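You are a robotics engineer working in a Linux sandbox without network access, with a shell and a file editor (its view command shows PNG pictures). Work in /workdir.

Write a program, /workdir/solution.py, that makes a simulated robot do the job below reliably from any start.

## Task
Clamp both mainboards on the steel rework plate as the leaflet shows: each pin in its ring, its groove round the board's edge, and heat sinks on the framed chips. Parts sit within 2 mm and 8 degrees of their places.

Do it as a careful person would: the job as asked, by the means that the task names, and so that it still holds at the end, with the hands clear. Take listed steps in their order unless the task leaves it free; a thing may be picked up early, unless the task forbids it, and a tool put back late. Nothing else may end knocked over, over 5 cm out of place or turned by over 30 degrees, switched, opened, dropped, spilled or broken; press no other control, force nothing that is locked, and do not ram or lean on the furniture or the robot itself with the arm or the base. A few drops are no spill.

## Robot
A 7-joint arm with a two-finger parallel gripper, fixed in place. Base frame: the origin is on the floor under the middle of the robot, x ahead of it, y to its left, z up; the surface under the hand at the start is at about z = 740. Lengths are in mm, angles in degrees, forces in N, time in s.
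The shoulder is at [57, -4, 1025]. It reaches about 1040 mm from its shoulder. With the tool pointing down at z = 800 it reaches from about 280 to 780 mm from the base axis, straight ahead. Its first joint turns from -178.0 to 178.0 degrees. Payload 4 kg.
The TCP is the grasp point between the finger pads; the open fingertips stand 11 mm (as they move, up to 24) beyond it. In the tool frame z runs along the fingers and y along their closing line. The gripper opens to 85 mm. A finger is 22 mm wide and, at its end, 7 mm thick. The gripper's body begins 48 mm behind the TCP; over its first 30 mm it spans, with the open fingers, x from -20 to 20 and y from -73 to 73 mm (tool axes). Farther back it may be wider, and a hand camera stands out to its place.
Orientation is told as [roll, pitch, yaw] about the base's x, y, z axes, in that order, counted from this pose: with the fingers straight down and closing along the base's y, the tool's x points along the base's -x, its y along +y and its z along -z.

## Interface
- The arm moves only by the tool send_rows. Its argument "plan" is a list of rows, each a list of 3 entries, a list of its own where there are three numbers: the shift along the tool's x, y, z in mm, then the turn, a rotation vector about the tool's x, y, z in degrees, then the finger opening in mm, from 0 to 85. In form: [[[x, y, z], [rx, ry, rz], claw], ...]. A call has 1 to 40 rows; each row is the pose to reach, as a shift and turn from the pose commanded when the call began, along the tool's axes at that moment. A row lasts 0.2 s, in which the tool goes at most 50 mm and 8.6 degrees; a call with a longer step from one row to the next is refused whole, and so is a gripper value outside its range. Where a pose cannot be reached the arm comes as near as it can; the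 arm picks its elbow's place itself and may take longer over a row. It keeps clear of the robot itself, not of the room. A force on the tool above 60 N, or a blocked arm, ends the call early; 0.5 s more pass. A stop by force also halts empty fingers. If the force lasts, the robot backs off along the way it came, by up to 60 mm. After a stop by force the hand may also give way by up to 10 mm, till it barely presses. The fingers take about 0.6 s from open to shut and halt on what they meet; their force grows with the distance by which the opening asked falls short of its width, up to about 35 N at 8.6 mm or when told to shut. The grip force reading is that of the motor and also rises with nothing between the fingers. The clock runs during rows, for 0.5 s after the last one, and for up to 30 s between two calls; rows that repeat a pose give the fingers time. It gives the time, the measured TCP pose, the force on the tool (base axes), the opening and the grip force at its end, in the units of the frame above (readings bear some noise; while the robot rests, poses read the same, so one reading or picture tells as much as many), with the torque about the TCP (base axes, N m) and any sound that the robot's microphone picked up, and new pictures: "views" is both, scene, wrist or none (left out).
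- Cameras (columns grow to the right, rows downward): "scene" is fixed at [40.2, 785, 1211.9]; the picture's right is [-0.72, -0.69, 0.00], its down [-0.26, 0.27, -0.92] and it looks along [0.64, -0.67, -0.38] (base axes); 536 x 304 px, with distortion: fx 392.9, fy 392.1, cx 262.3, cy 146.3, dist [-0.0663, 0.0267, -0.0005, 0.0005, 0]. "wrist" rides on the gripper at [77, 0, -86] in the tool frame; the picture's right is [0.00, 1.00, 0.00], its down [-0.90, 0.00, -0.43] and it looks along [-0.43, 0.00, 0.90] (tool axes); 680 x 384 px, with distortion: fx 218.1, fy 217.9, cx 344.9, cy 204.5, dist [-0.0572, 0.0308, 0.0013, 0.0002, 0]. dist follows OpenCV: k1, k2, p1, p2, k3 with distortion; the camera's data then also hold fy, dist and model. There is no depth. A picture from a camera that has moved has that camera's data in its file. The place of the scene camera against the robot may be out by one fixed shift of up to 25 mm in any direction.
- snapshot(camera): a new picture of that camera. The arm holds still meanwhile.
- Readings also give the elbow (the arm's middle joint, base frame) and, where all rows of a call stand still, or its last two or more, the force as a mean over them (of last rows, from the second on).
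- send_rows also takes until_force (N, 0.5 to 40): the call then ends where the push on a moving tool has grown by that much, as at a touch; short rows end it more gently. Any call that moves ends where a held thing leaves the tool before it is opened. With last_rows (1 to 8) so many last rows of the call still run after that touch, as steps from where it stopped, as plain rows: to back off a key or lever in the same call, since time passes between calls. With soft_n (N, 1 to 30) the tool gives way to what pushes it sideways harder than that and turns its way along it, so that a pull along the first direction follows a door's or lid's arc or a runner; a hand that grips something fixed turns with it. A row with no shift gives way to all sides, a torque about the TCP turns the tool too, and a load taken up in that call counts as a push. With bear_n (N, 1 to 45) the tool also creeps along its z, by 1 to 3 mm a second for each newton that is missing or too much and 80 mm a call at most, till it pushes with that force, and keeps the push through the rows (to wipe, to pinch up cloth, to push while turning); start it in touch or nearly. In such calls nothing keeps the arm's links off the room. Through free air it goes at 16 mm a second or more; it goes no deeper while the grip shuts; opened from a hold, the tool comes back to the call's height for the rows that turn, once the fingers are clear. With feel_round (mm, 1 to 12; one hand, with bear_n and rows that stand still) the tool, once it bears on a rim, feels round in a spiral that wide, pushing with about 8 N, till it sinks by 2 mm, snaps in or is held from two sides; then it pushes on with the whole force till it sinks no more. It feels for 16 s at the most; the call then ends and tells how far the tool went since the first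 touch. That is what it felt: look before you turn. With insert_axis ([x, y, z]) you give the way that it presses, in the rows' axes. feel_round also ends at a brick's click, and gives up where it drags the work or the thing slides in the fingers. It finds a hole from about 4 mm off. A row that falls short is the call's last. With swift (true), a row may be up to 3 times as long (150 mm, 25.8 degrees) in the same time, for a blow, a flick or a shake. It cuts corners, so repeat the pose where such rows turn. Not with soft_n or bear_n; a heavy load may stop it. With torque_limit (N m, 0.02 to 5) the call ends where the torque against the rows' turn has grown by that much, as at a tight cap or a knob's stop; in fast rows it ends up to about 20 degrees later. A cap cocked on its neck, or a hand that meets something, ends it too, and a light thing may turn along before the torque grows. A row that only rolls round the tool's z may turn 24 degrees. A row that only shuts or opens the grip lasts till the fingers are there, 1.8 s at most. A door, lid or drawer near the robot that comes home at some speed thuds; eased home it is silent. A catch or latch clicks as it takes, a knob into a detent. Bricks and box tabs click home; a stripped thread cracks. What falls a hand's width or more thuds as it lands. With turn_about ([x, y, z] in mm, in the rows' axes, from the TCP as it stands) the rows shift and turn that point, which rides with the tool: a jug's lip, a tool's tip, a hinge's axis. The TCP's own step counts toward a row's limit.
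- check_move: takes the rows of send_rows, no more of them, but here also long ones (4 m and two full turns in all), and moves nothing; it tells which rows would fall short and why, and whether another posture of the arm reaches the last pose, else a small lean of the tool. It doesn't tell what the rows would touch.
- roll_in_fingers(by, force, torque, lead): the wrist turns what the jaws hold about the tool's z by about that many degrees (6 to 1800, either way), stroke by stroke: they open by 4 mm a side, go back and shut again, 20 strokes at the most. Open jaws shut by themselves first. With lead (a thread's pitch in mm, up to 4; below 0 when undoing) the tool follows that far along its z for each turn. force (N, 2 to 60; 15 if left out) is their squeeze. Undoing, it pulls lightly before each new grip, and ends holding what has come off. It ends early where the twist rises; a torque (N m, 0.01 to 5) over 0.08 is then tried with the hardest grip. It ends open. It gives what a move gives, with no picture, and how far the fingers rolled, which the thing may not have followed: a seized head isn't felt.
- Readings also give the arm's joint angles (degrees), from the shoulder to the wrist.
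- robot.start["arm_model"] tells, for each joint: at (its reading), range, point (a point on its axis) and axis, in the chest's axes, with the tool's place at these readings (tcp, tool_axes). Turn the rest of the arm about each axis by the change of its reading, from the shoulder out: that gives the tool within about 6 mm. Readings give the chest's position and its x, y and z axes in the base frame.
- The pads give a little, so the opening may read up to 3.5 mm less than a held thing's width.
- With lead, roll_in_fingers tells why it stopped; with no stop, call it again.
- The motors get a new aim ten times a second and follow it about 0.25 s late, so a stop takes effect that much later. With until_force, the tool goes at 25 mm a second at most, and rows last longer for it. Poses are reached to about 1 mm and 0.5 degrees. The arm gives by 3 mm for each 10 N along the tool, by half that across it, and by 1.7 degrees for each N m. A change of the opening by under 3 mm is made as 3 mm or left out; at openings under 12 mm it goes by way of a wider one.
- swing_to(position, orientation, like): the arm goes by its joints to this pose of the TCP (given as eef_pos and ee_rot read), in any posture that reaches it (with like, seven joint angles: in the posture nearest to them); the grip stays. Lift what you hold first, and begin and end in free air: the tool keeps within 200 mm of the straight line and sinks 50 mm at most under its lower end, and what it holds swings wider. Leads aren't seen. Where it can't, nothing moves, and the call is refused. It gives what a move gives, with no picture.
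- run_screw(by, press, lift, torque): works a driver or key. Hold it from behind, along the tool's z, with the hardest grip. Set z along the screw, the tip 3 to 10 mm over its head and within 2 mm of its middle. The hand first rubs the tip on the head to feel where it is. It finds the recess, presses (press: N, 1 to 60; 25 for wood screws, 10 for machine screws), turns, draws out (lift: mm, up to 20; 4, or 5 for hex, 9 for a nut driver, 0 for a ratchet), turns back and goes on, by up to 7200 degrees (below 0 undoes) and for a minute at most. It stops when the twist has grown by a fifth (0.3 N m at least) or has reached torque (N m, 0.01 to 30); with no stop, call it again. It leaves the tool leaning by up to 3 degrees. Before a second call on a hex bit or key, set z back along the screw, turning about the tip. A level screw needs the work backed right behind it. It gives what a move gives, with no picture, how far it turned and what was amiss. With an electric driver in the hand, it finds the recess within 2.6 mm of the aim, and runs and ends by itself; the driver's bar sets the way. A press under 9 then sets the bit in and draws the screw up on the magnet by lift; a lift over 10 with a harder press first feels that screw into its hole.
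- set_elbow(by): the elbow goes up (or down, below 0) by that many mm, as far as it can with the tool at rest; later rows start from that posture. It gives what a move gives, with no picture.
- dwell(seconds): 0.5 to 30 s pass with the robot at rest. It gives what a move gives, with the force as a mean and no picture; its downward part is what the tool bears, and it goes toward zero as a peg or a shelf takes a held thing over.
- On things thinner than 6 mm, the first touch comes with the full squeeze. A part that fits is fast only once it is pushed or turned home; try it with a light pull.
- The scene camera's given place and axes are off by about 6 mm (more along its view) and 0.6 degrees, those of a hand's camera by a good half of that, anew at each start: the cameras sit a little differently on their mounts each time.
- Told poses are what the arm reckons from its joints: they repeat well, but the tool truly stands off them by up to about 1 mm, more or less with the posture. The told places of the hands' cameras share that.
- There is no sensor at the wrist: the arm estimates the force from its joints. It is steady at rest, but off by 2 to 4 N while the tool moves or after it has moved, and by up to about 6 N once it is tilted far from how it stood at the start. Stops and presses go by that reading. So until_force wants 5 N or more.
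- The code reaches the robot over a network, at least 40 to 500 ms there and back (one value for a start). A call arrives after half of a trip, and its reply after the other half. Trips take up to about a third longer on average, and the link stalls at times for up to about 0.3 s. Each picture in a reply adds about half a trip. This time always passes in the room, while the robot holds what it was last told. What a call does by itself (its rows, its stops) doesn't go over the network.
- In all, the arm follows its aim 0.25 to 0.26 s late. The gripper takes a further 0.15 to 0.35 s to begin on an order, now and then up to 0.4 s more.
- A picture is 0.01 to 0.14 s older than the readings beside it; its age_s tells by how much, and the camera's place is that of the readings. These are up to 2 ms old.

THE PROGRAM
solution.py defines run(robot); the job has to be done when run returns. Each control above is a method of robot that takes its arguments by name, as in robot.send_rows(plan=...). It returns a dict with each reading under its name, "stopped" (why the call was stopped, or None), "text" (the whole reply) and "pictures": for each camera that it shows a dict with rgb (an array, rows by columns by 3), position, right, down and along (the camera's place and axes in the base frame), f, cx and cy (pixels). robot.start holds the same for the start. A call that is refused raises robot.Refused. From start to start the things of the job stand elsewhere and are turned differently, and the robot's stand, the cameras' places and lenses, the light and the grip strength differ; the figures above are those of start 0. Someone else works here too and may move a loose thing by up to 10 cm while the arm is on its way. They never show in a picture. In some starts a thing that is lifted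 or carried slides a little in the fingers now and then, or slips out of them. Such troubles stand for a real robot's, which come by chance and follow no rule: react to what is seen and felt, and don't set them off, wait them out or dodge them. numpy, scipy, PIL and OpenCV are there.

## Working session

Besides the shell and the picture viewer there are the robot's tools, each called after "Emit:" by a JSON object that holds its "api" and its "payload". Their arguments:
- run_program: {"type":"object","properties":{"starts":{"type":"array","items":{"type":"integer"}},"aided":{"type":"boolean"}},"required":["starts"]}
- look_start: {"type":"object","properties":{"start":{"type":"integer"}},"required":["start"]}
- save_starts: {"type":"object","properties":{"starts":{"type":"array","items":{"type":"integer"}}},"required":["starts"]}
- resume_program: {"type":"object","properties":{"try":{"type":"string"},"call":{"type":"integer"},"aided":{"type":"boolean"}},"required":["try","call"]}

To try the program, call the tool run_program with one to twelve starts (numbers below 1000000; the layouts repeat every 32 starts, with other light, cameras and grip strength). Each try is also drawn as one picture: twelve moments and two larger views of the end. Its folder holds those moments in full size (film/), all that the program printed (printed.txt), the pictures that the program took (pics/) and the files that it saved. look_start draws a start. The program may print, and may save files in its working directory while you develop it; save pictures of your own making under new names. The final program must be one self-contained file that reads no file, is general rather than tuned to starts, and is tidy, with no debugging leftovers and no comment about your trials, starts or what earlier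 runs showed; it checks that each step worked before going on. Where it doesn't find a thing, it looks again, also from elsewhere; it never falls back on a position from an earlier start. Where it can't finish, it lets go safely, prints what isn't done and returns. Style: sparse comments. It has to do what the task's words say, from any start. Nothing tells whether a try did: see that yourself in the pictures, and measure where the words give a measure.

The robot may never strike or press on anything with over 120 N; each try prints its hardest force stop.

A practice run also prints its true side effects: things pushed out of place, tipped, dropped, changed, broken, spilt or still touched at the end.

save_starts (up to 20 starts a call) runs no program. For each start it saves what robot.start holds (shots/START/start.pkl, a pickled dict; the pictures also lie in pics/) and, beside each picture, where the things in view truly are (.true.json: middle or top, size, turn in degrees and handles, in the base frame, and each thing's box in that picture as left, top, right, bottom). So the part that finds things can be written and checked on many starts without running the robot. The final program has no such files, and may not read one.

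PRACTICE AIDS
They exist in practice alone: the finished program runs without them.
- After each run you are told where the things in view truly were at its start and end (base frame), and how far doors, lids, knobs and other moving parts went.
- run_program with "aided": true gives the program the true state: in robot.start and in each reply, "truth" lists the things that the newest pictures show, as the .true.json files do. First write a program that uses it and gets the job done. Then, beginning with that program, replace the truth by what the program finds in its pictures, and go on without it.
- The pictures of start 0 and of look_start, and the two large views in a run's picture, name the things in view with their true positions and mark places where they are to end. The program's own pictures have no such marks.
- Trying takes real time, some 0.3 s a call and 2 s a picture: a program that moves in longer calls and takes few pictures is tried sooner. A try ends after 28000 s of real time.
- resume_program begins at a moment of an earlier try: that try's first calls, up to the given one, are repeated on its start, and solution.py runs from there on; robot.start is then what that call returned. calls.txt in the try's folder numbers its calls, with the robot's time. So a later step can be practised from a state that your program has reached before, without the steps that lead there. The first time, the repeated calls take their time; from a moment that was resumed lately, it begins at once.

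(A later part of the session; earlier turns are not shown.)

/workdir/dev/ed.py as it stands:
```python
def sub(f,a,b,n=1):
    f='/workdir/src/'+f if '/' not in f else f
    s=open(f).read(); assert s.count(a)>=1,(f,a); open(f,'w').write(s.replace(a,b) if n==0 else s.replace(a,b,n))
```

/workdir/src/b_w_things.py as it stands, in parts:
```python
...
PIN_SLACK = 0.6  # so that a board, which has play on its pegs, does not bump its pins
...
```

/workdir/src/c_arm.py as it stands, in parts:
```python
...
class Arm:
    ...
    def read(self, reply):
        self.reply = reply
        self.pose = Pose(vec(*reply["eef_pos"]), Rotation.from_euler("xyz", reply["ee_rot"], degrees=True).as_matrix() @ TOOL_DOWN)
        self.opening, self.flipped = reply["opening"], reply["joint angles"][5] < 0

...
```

```bash
cd /workdir; grep -n "def seat_pin" -A75 src/e_job.py
```

```text
317:    def seat_pin(self, place):
318-        """Sets a pin on the plate outside its ring and slides it in, so that its groove takes the board's edge."""
319-        hand, arm = self.hand, self.arm
320-        target, _ = self.gauge(place)
321-        outside = self.holding_at(target @ place.entry())
322-        hand.straight(outside.shifted(6 * UP), step=4, until_force=7)
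323-        hand.feel(outside)
324-        level, allowance = arm.pose.p[2] + 0.1, np.zeros(3)
325-        target, error = self.gauge(place, 0)
326-        hand.move([arm.aim.at_height(level)], until_force=15)
327-        for _ in range(5):
328-            before = error.p[0]
329-            for out, step in ((np.clip(before, PIN_SLACK + 1, 4.5), 1.5), (PIN_SLACK, 1)):
330-                riding = max(arm.pose.p[2] - level - 0.1, 0)
331-                start = arm.aim.at_height(np.clip(arm.aim.p[2] - riding, level - 0.9, level))
332-                goal = self.holding_at(target.shifted(out * target.R[:, 0] + allowance)).at_height(start.p[2])
333-                hand.move([start] + arm.line(start, goal, step=step) + [goal], until_force=20, look=out < 1)
334-                note("   slid %.1f: riding %.2f aim %.2f -> %.2f" % (out, riding, start.p[2] - level, arm.pose.p[2] - level))  # dev
335-            target, error = self.gauge(place, 0)
336-            blocked = PIN_SLACK + 0.3 < before < error.p[0] + 0.3
337-            if abs(error.p[1]) < 0.7 and (abs(error.p[0] - PIN_SLACK) < 0.3 or blocked):
338-                return
339-            allowance = 0.7 * np.clip(arm.aim.p - arm.pose.p, -0.8, 0.8) * [1, 1, 0]
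340-
341-    def seat_sink(self, place):
342-        """Dips a corner of a heat sink into the chip's frame and slides it into the frame's corner. Let go, it settles flat."""
343-        hand, arm, entry = self.hand, self.arm, place.entry()
344-        target, _ = self.gauge(place)
345-        hand.straight(self.holding_at(target @ entry).shifted(6 * UP), step=4, until_force=7)
346-        hand.feel(self.holding_at(target @ entry))
347-        hand.move([Pose(arm.pose.p + 0.3 * UP, arm.aim.R)], until_force=15, look=True)
348-        before = np.inf
349-        for _ in range(4):
350-            target, error = self.gauge(place, entry.p[2])
351-            short = (SINK_SLIDE + 0.5 - (error.p - entry.p) * place.inward) * [1, 1, 0]
352-            note("   short", short)  # dev
353-            if not 0.45 < short.max() < before - 0.3:  # there, or stopped by the frame
354-                return
355-            before = short.max()
356-            hand.straight(arm.aim.shifted(target.R @ (place.inward * np.maximum(short, 0))), step=0.8, rest=1, until_force=9, look=True)
357-
358-    def measure(self, place, views):
359-        """A placed thing's pose in the plate's frame, or None if it doesn't show there."""
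360-        site, kind = self.site, place.kind
361-        others = [Thing(x.kind, site.plate @ pose) for x, pose in site.placed.items() if x is not place and x.board]
362-        views = [view.without(others if kind.family == "board" else []) for view in views]
363-        pose = kind.top.search(views, site.plate @ site.placed[place], 5, 0.5)[0]
364-        pose, share = kind.top.fit(views, pose, [1, 1, 1, FIRM, FIRM, FIRM] if kind.round else [1, 1, 1, 2, 2, 2])
365-        error = (site.plate @ site.target(place)).inverse() @ pose  # dev
366-        note("   audit", place.name, error.p, rotvec(error.R), "share %.2f" % share)  # dev
367-        return site.plate.inverse() @ pose if share > 0.4 else None
368-
369-    def sits_well(self, place, pose, strict):
370-        """Whether a thing is within the 2 mm and 8 degrees asked for, with a margin for the doubt of measuring."""
371-        if pose is None:
372-            return False
373-        error = self.site.target(place).inverse() @ pose
374-        shift, height, turn = (1.4, 0.7, 3.5) if strict else (1.75, 1.1, 6.5)
375-        lined_up = place.kind.round or turn_between(error.R, np.eye(3)) < turn
376-        return np.linalg.norm(error.p[:2]) < shift and abs(error.p[2]) < height and lined_up
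377-
378-    def overlook(self, board, side, doubted):
379-        """A view of a board with the whole plate round it, and the plate's pose in that view."""
380-        site, goals = self.site, []
381-        yaw = site.plate.yaw + 90 + 180 * (abs(wrap(site.plate.yaw - 90 - self.planner.bearing(site.plate.p))) > 90)
382-        for tilt, turn in itertools.product((0, 8, 16), (0, 15, -15)):
383-            R = tool(yaw + turn, tilt, self.planner.bearing(site.plate.p))
384-            eye = site.plate(board.pose.p * [0.8, 0, 0]) + tool(yaw) @ [75 - abs(side) / 2, side, -142 - tilt]
385-            goals.append(Pose(eye - R @ CAMERA, R))
386-        view = self.hand.go(goals, 85)
387-        return view, site.track_plate([view], doubted=doubted)
388-
389-    def audit(self, board, strict=()):
390-        """Checks a board and all that is on it. What is amiss in two pairs of views counts as loose again, and with the board all does."""
391-        site, sights = self.site, []
392-        doubtful = group = [place for place in PLACES if place in site.placed and board in (place, place.board)]
```

```bash
cd /workdir; cat /tmp/t7.py; python3 /tmp/t7.py | tail -40; cat dev/ed.py dev/build.py
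```

```text
exec(open('/workdir/dev/lib.py').read()); VERB=False
import re,os
num=lambda s:np.array([float(x) for x in re.findall(r'-?\d+\.?\d*(?:e-?\d+)?',s)])
rows=[]
for d in sorted(glob.glob('/workdir/runs/069_*')):
    L=pickle.load(open(d+'/log.pkl','rb')); by={e['call']:e for e in L}
    txt=open(d+'/printed.txt').read().splitlines()
    blocks=[]
    for l in txt:
        m=re.match(r'\[(\d+) \d+\] == (.*? board)',l)
        if m: blocks.append([m.group(2),int(m.group(1)),[]])
        elif blocks: blocks[-1][2].append(l)
    hist={}
    for bi,(name,c0,ls) in enumerate(blocks):
        au=[l for l in ls if ' audit ' in l]
        if not au: continue
        c1=int(au[-1][1:].split()[0])
        if c1+1 not in by: continue
        before=by[c0+1]['placed']; after=by[c1+1]['placed']
        for k in after:
            if PLACES[k].kind.round and (' audit '+PLACES[k].name) in ' '.join(au): hist.setdefault(k,[]).append(PLACES[k].pose.local(after[k][0])[:2])
        if ' pin ' in name:
            new=[k for k in after if k not in before]
            g=[num(l.split('error')[1])[:2] for l in ls if ' gauge ' in l]
            if new and len(g)>=3:
                k=new[0]; b=after[PLACES.index(PLACES[k].board)][0]-PLACES[k].board.pose.p
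                rows.append([d[-3:],k,g[2:],hist[k],b@PLACES[k].pose.R[:,0]])
G=np.array([r[2][-1] for r in rows]); G0=np.array([r[2][0] for r in rows]); A=np.array([np.mean(r[3][:3],0) for r in rows]); A0=np.array([r[3][0] for r in rows])
print(len(rows),'repeats',np.bincount([len(r[2]) for r in rows]))
print('first gauge',G0.mean(0),G0.std(0),'last gauge',G.mean(0),G.std(0),'audit',A.mean(0),A.std(0),'diff',(A-G).mean(0),(A-G).std(0),np.corrcoef(G[:,0],A[:,0])[0,1])
print('audit noise',np.std([r[3][0]-r[3][1] for r in rows if len(r[3])>1],0)/1.414)
for lo,hi in ((-2,-.2),(-.2,0),(0,.2),(.2,.4),(.4,.6),(.6,.85),(.85,3)):
    m=(G[:,0]>=lo)&(G[:,0]<hi); print(lo,hi,m.sum(),np.percentile(A[m,0],[5,25,50,75,95]) if m.any() else '')
for k in range(2,11):
    m=np.array([r[1]==k for r in rows]); print(k,m.sum(),'g',G[m].mean(0),G[m].std(0),'a',A[m].mean(0),A[m].std(0),'d',(A-G)[m].mean(0),(A-G)[m].std(0))
print('norm',np.percentile(np.linalg.norm(A0,axis=1),[50,90,99,100]))
for r in rows:
    if len(r[2])>=4: print(r[0],r[1],' '.join('(%.2f %.2f)'%tuple(g) for g in r[2]),'audit',r[3][0])
first gauge [ 0.63 -0.  ] [0.38 0.42] last gauge [0.6  0.02] [0.28 0.32] audit [ 0.56 -0.03] [0.35 0.36] diff [-0.04 -0.06] [0.35 0.27] 0.3929047592343108
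audit noise [0.07 0.06]
-2 -0.2 0 
-0.2 0 4 [-0.08 -0.07 -0.02  0.08  0.22]
0 0.2 3 [-0.04  0.09  0.26  0.29  0.32]
0.2 0.4 17 [0.16 0.37 0.4  0.51 0.61]
0.4 0.6 29 [0.13 0.41 0.54 0.72 0.94]
0.6 0.85 38 [-0.18  0.59  0.73  0.92  1.05]
0.85 3 17 [0.   0.23 0.72 0.89 1.1 ]
2 12 g [0.62 0.01] [0.3  0.25] a [ 0.64 -0.17] [0.35 0.32] d [ 0.02 -0.18] [0.5  0.23]
3 12 g [0.6 0.1] [0.2  0.41] a [ 0.66 -0.02] [0.25 0.38] d [ 0.06 -0.12] [0.15 0.23]
4 12 g [0.64 0.07] [0.26 0.28] a [0.46 0.02] [0.41 0.34] d [-0.18 -0.06] [0.38 0.26]
5 12 g [ 0.63 -0.09] [0.26 0.36] a [ 0.44 -0.12] [0.33 0.54] d [-0.19 -0.03] [0.4  0.53]
6 12 g [0.69 0.11] [0.24 0.34] a [0.6  0.02] [0.42 0.31] d [-0.09 -0.1 ] [0.43 0.25]
7 12 g [0.54 0.11] [0.35 0.27] a [0.75 0.03] [0.32 0.29] d [ 0.21 -0.08] [0.1  0.08]
8 12 g [ 0.42 -0.18] [0.11 0.29] a [ 0.34 -0.16] [0.25 0.35] d [-0.08  0.03] [0.21 0.16]
9 12 g [0.69 0.11] [0.37 0.31] a [0.6  0.04] [0.29 0.28] d [-0.09 -0.07] [0.31 0.22]
10 12 g [ 0.55 -0.03] [0.26 0.22] a [0.53 0.07] [0.31 0.21] d [-0.02  0.1 ] [0.29 0.17]
norm [0.7  1.04 1.18 1.37]
245 2 (1.58 -0.21) (-0.04 -0.11) (1.50 -0.29) (0.12 -0.18) (0.51 -0.13) audit [ 0.87 -0.3 ]
245 5 (0.29 0.17) (1.07 -0.65) (0.28 -0.13) (1.01 0.44) (0.23 -0.50) audit [ 0.37 -0.66]
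246 4 (0.18 0.12) (0.97 0.77) (0.08 0.10) (0.92 0.65) (-0.04 0.05) audit [-0.01  0.2 ]
246 6 (-0.00 -0.05) (1.47 -0.35) (-0.06 0.19) (0.38 -0.71) (0.79 0.69) audit [0.93 0.51]
246 9 (1.13 -0.17) (0.80 -0.89) (0.94 0.76) (0.81 -0.83) (-0.01 0.18) audit [0.01 0.01]
248 7 (0.28 0.08) (0.29 0.07) (0.26 0.05) (0.40 0.21) audit [0.67 0.01]
249 9 (1.16 -0.08) (0.21 -0.82) (0.22 0.59) (1.23 -0.41) (0.76 0.49) audit [0.74 0.48]
251 8 (0.21 -0.30) (0.22 -0.29) (0.24 -0.26) (0.24 -0.23) (0.26 -0.21) audit [ 0.31 -0.18]
252 3 (1.35 -0.65) (0.95 0.29) (-0.06 -0.19) (0.87 0.44) audit [0.98 0.42]
252 6 (0.14 -1.03) (0.96 0.48) (-0.11 0.10) (1.36 -0.53) (0.03 -0.01) audit [-0.08  0.23]
252 7 (1.37 -0.13) (-0.04 0.22) (1.28 -0.12) (-0.13 0.08) (1.42 0.21) audit [1.36 0.08]
252 9 (1.00 -0.26) (0.77 0.93) (0.30 -0.60) (0.48 0.75) (0.82 -0.37) audit [ 0.88 -0.38]
253 3 (1.18 -0.04) (-0.25 0.21) (1.26 -0.18) (0.74 0.67) audit [0.7  0.52]
253 4 (0.30 0.46) (0.99 -0.34) (-0.49 -0.07) (0.80 0.21) audit [0.62 0.22]
253 7 (1.01 0.02) (0.26 -0.64) (1.45 0.32) (-0.09 0.33) (0.10 -0.01) audit [ 0.29 -0.08]
253 10 (0.64 0.74) (1.27 -0.04) (-0.09 0.13) (1.31 -0.02) (-0.10 0.12) audit [-0.08  0.16]
254 2 (1.21 -0.40) (0.01 -0.17) (1.63 -0.33) (-0.01 -0.01) (-0.03 -0.00) audit [ 0.23 -0.19]
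254 3 (0.13 -0.14) (1.03 0.77) (0.19 -0.30) (1.21 0.42) (0.37 -0.28) audit [ 0.39 -0.2 ]
255 7 (0.00 0.02) (1.56 -0.41) (0.03 -0.04) (1.54 -0.40) (0.03 -0.06) audit [ 0.24 -0.09]
255 8 (0.66 0.99) (1.18 0.34) (0.30 -0.35) (1.47 0.33) (0.50 -0.17) audit [0.31 0.39]
255 9 (0.16 -0.32) (1.59 0.33) (0.20 -0.11) (0.14 -0.19) (1.55 0.32) audit [0.82 0.11]
def sub(f,a,b,n=1):
    f='/workdir/src/'+f if '/' not in f else f
    s=open(f).read(); assert s.count(a)>=1,(f,a); open(f,'w').write(s.replace(a,b) if n==0 else s.replace(a,b,n))
import glob,sys
src=''.join(open(f).read() for f in sorted(glob.glob('/workdir/src/*.py')))
if sys.argv[1:]==['final']:
    src=''.join(l for l in src.splitlines(True) if not l.rstrip().endswith('# dev'))
else:
    src+=open('/workdir/dev/devhead.py').read()
    for f in sys.argv[1:]: src+='\n\n'+open(f).read()
compile(src,'solution.py','exec')
open('/workdir/solution.py','w').write(src); print(len(src.splitlines()),'lines')
```

```bash
cd /workdir; sed -n 265,316p src/e_job.py; cat src/c_arm.py
```

```text
            self.site.stands.append(Box(thing.pose.at_height(self.site.level - 2), vec(14, 24, 4)))
        if thing.kind.round:
            self.unhook(thing)
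        self.hand.rise()

    def unhook(self, pin):
        """Slides a gripped pin off a board's edge, so that it can be lifted."""
        for board in (x for x in self.site.things() if x.sure and x.kind.family == "board"):
            pose = board.pose.levelled()
            local = pose.local(pin.pose.p)
            beyond = abs(local[:2]) - board.kind.size[:2] / 2
            if 0 < beyond.max() < 9 and pin.pose.p[2] < self.site.level + 10:
                out = pose.R[:, beyond.argmax()] * np.sign(local[beyond.argmax()])
                self.hand.held.home = self.arm.aim.shifted((12 - beyond.max()) * out)
                self.hand.straight(self.hand.held.home, step=2)

    def gauge(self, place, rest=None):
        """Measures the plate and the held thing in one picture; gives the place's pose and the thing's pose relative to it.
        With rest, the thing is known to be that far above its place."""
        view, held = self.hand.view(), self.hand.held
        pose = self.arm.pose @ held.offset
        target = (self.site.track_plate([view], [Thing(held.kind, pose)]) @ self.site.target(place)).levelled()
        if rest is not None:
            pose = pose.at_height(target.p[2] + rest)
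        pose = refine_held(held.kind, view, pose)
        before = held.offset  # dev
        if not pose:
            raise Failed(f"the {place.name} doesn't sit in the fingers as it should")
        held.offset = self.arm.pose.inverse() @ pose
        error = target.inverse() @ pose
        note("   gauge", "in hand", held.offset.p - before.p, "error", error.p, rotvec(error.R))  # dev
        return target, error

    def holding_at(self, pose):
        """The tool's pose with the held thing at that pose."""
        return pose @ self.hand.held.offset.inverse()

    def seat_board(self, place):
        """Lowers a board onto its pegs, anew while it lands on top of them."""
        hand, allowance = self.hand, np.zeros(3)
        target, _ = self.gauge(place)
        for _ in range(5):
            hand.straight(self.holding_at(target.shifted(7 * UP)), step=4, rest=2, until_force=7, look=True)
            target, _ = self.gauge(place)
            hand.feel(self.holding_at(target.shifted(allowance)))
            target, error = self.gauge(place)
            if error.p[2] < 1.6 and abs(error.p[:2]).max() < 1:
                return
            allowance -= target.R @ (np.clip(error.p, -0.8, 0.8) * [0.5, 0.5, 0])
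            hand.straight(self.arm.aim.shifted(7 * UP), step=3)
        raise Failed(f"the {place.name} doesn't go onto its pegs")



@cache
def hand_points(opening):
    """Points on the outside of the hand, in the tool frame."""
    tip, half = tip_length(opening), opening / 2
    finger = np.vstack([
        lattice(np.linspace(-9, 9, 5), [half, half + 3.5, half + 7], [tip]),
        lattice([-11, 11], [half, half + 7], tip - vec(2, 8, 14, 20, 28, 37)),
        lattice([-7, 0, 7], [half + 12], tip - vec(5, 10, 20, 30)),
        lattice([-14, 0, 14], [half + 8, half + 24], [tip - 38]),
        lattice([-20, 0, 20], [10, 30, 50 + half / 2], [-35, -48, -78])])
    round_ = np.radians(np.arange(0, 360, 30))
    wrist = np.vstack([np.c_[46 * np.cos(round_), 46 * np.sin(round_), np.full(12, z)] for z in (-80, -130, -200, -310)])
    camera = np.vstack([lattice([x], np.linspace(-26, 26, 5), [z]) for x, z in ((58, -92), (79, -82), (100, -73), (110, -100))])
    return np.vstack([finger, finger * [1, -1, 1], wrist, camera])


class Arm:
    """Moves the tool along checked paths and keeps the commanded pose."""

    def __init__(self, robot):
        self.robot = robot
        model = robot.start["arm_model"]
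        joints = np.array(model["point"]) + robot.start["chest position"]
        tcp = np.array(model["tcp"]) + robot.start["chest position"]
        self.shoulder = vec(*joints[0, :2], joints[1, 2])
        self.upper, self.fore, self.hand = np.linalg.norm(np.diff([joints[1], joints[3], joints[5], tcp], axis=0), axis=1)
        self.read(robot.start)
        self.aim, self.claw = self.pose, 85.0

    def read(self, reply):
        self.reply = reply
        self.pose = Pose(vec(*reply["eef_pos"]), Rotation.from_euler("xyz", reply["ee_rot"], degrees=True).as_matrix() @ TOOL_DOWN)
        self.opening, self.flipped = reply["opening"], reply["joint angles"][5] < 0

    def joints(self, pose):
        """Joint angles with the elbow straight up, or None where they lack a margin to their limits."""
        w = pose.p - self.hand * pose.R[:, 2] - self.shoulder
        d = np.linalg.norm(w)
        bend = np.degrees(np.arccos(np.clip((d * d - self.upper ** 2 - self.fore ** 2) / (2 * self.upper * self.fore), -1, 1)))
        if not 19 < bend < 138:
            return None
        lift = np.degrees(np.arccos(w[2] / d) - np.arcsin(self.fore * np.sin(np.radians(bend)) / d))
        M = (rz(heading(w)) @ spin([0, lift + bend, 0])).T @ pose.R
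        q = vec(heading(w), lift, 0, bend, -heading(M[:, 2]), angle_between(M[:, 2], UP), wrap(heading(M[2]), 360))
        return q if abs(q[4]) < 130 and 14 < q[5] < 110 and abs(q[6]) < 158 else None

    @staticmethod
    def line(a, b, long_way=False, step=45.0):
        """Poses from a (left out) to b, with lean and yaw changing evenly."""
        leans = [align(-UP, x.R[:, 2]) for x in (a, b)]
        yaws = [heading((lean.T @ x.R @ TOOL_DOWN)[:, 0]) for lean, x in zip(leans, (a, b))]
        la, lb = map(rotvec, leans)
        turn = wrap(yaws[1] - yaws[0])
        if long_way:
            turn -= np.copysign(360, turn)
        n = int(np.ceil(max(np.linalg.norm(b.p - a.p) / step, (abs(turn) + np.linalg.norm(lb - la)) / 7.8, 1e-6)))
        return [Pose(a.p + t * (b.p - a.p), spin(la + t * (lb - la)) @ rz(yaws[0] + t * turn) @ TOOL_DOWN)
                for t in np.arange(1, n + 1) / n]

    def route(self, a, b, free):
        """A path from a to b that the joints can follow and on which free(pose) holds."""
        def via(x, rise, pull):
            out = x.p[:2] - self.shoulder[:2]
            inner = vec(*(self.shoulder[:2] + out * (1 - pull + pull * 500 / np.linalg.norm(out))), x.p[2] + rise)
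            return Pose(inner, x.R)

        def upright(x):
            return Pose(x.p, align(x.R[:, 2], -UP) @ x.R)

        detours = [([a], [b])]
        for rise, pull in ((15, 0.3), (30, 0.6), (40, 1.0)):
            detours.append(([a, via(a, rise, pull)], [via(b, rise, pull), b]))
        va, vb = via(a, 50, 1.0), via(b, 50, 1.0)
        middle = (va.p + vb.p) / 2
        detours.append(([a, va, upright(va)], [upright(vb), vb, b]))
        detours.append(([a, Pose(middle, tool(180 + heading(middle - self.shoulder)))], [b]))
        for (head, tail), long_way in itertools.product(detours, (False, True)):
            stops = head + tail
            path = [x for i in range(len(stops) - 1) for x in self.line(stops[i], stops[i + 1], long_way and i == len(head) - 1)]
            q = [self.joints(x) for x in path]
            if any(x is None for x in q[1:]):
                continue
            q = [x for x in [self.joints(a)] + q if x is not None]
            if np.abs(np.diff(q, axis=0)).max(initial=0) < 40 and all(free(x) for x in path[:-1]):
                return path
        return None

    def follow(self, path, claw=None, look=False, **options):
        """Runs along the poses; returns False if a force ended the move early."""
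        self.claw = self.claw if claw is None else float(np.clip(claw, 0, 85))
        while path:
            start, rows = self.aim, []
            for x in path[:40]:
                rel = start.inverse() @ x
                if np.linalg.norm(rotvec(rel.R)) > 165:
                    break
                rows.append([rel.p.tolist(), rotvec(rel.R).tolist(), self.claw])
            last, part, path = path[len(rows) - 1], path[:len(rows)], path[len(rows):]
            self.read(self.robot.send_rows(plan=rows, views="wrist" if look and not path else "none", **options))
            if self.reply["stopped"] or np.linalg.norm(self.pose.p - last.p) > 6:
                passed = [x for a, b in zip([start] + part, part) for x in [a] + self.line(a, b, step=0.2)]
                nearest = min(passed, key=lambda x: np.linalg.norm(x.p - self.pose.p))
                on_path = np.linalg.norm(nearest.p - self.pose.p) < 1.5 and turn_between(nearest.R, self.pose.R) < 1
                self.aim = nearest if on_path else self.pose
                return False
            self.aim = last
        if "until_force" not in options:
            lag = self.aim.inverse() @ self.pose
            self.aim = self.aim.nudged(0.25 * np.r_[lag.p, rotvec(lag.R)])
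        return True

    def swing(self, goal):
        euler = Rotation.from_matrix(goal.R @ TOOL_DOWN).as_euler("xyz", degrees=True)
        with suppress(self.robot.Refused):
            self.read(self.robot.swing_to(position=goal.p.tolist(), orientation=euler.tolist(), like=self.joints(goal).tolist()))
        self.aim = goal if np.linalg.norm(self.pose.p - goal.p) < 4 else self.pose
```

```bash
cd /workdir; cp -r src /tmp/src_069; python3 - <<'E'
exec(open('dev/ed.py').read())
sub('e_job.py','np.clip(before, PIN_SLACK + 1, 4.5)','np.clip(before, PIN_SLACK + 2, 4.5)')
sub('e_job.py','allowance = 0.7 * np.clip(arm.aim.p - arm.pose.p, -0.8, 0.8) * [1, 1, 0]','allowance = 0.5 * allowance + 0.4 * np.clip(arm.aim.p - arm.pose.p, -0.8, 0.8) * [1, 1, 0]')
E
python3 dev/build.py
```

```text
1839 lines
```

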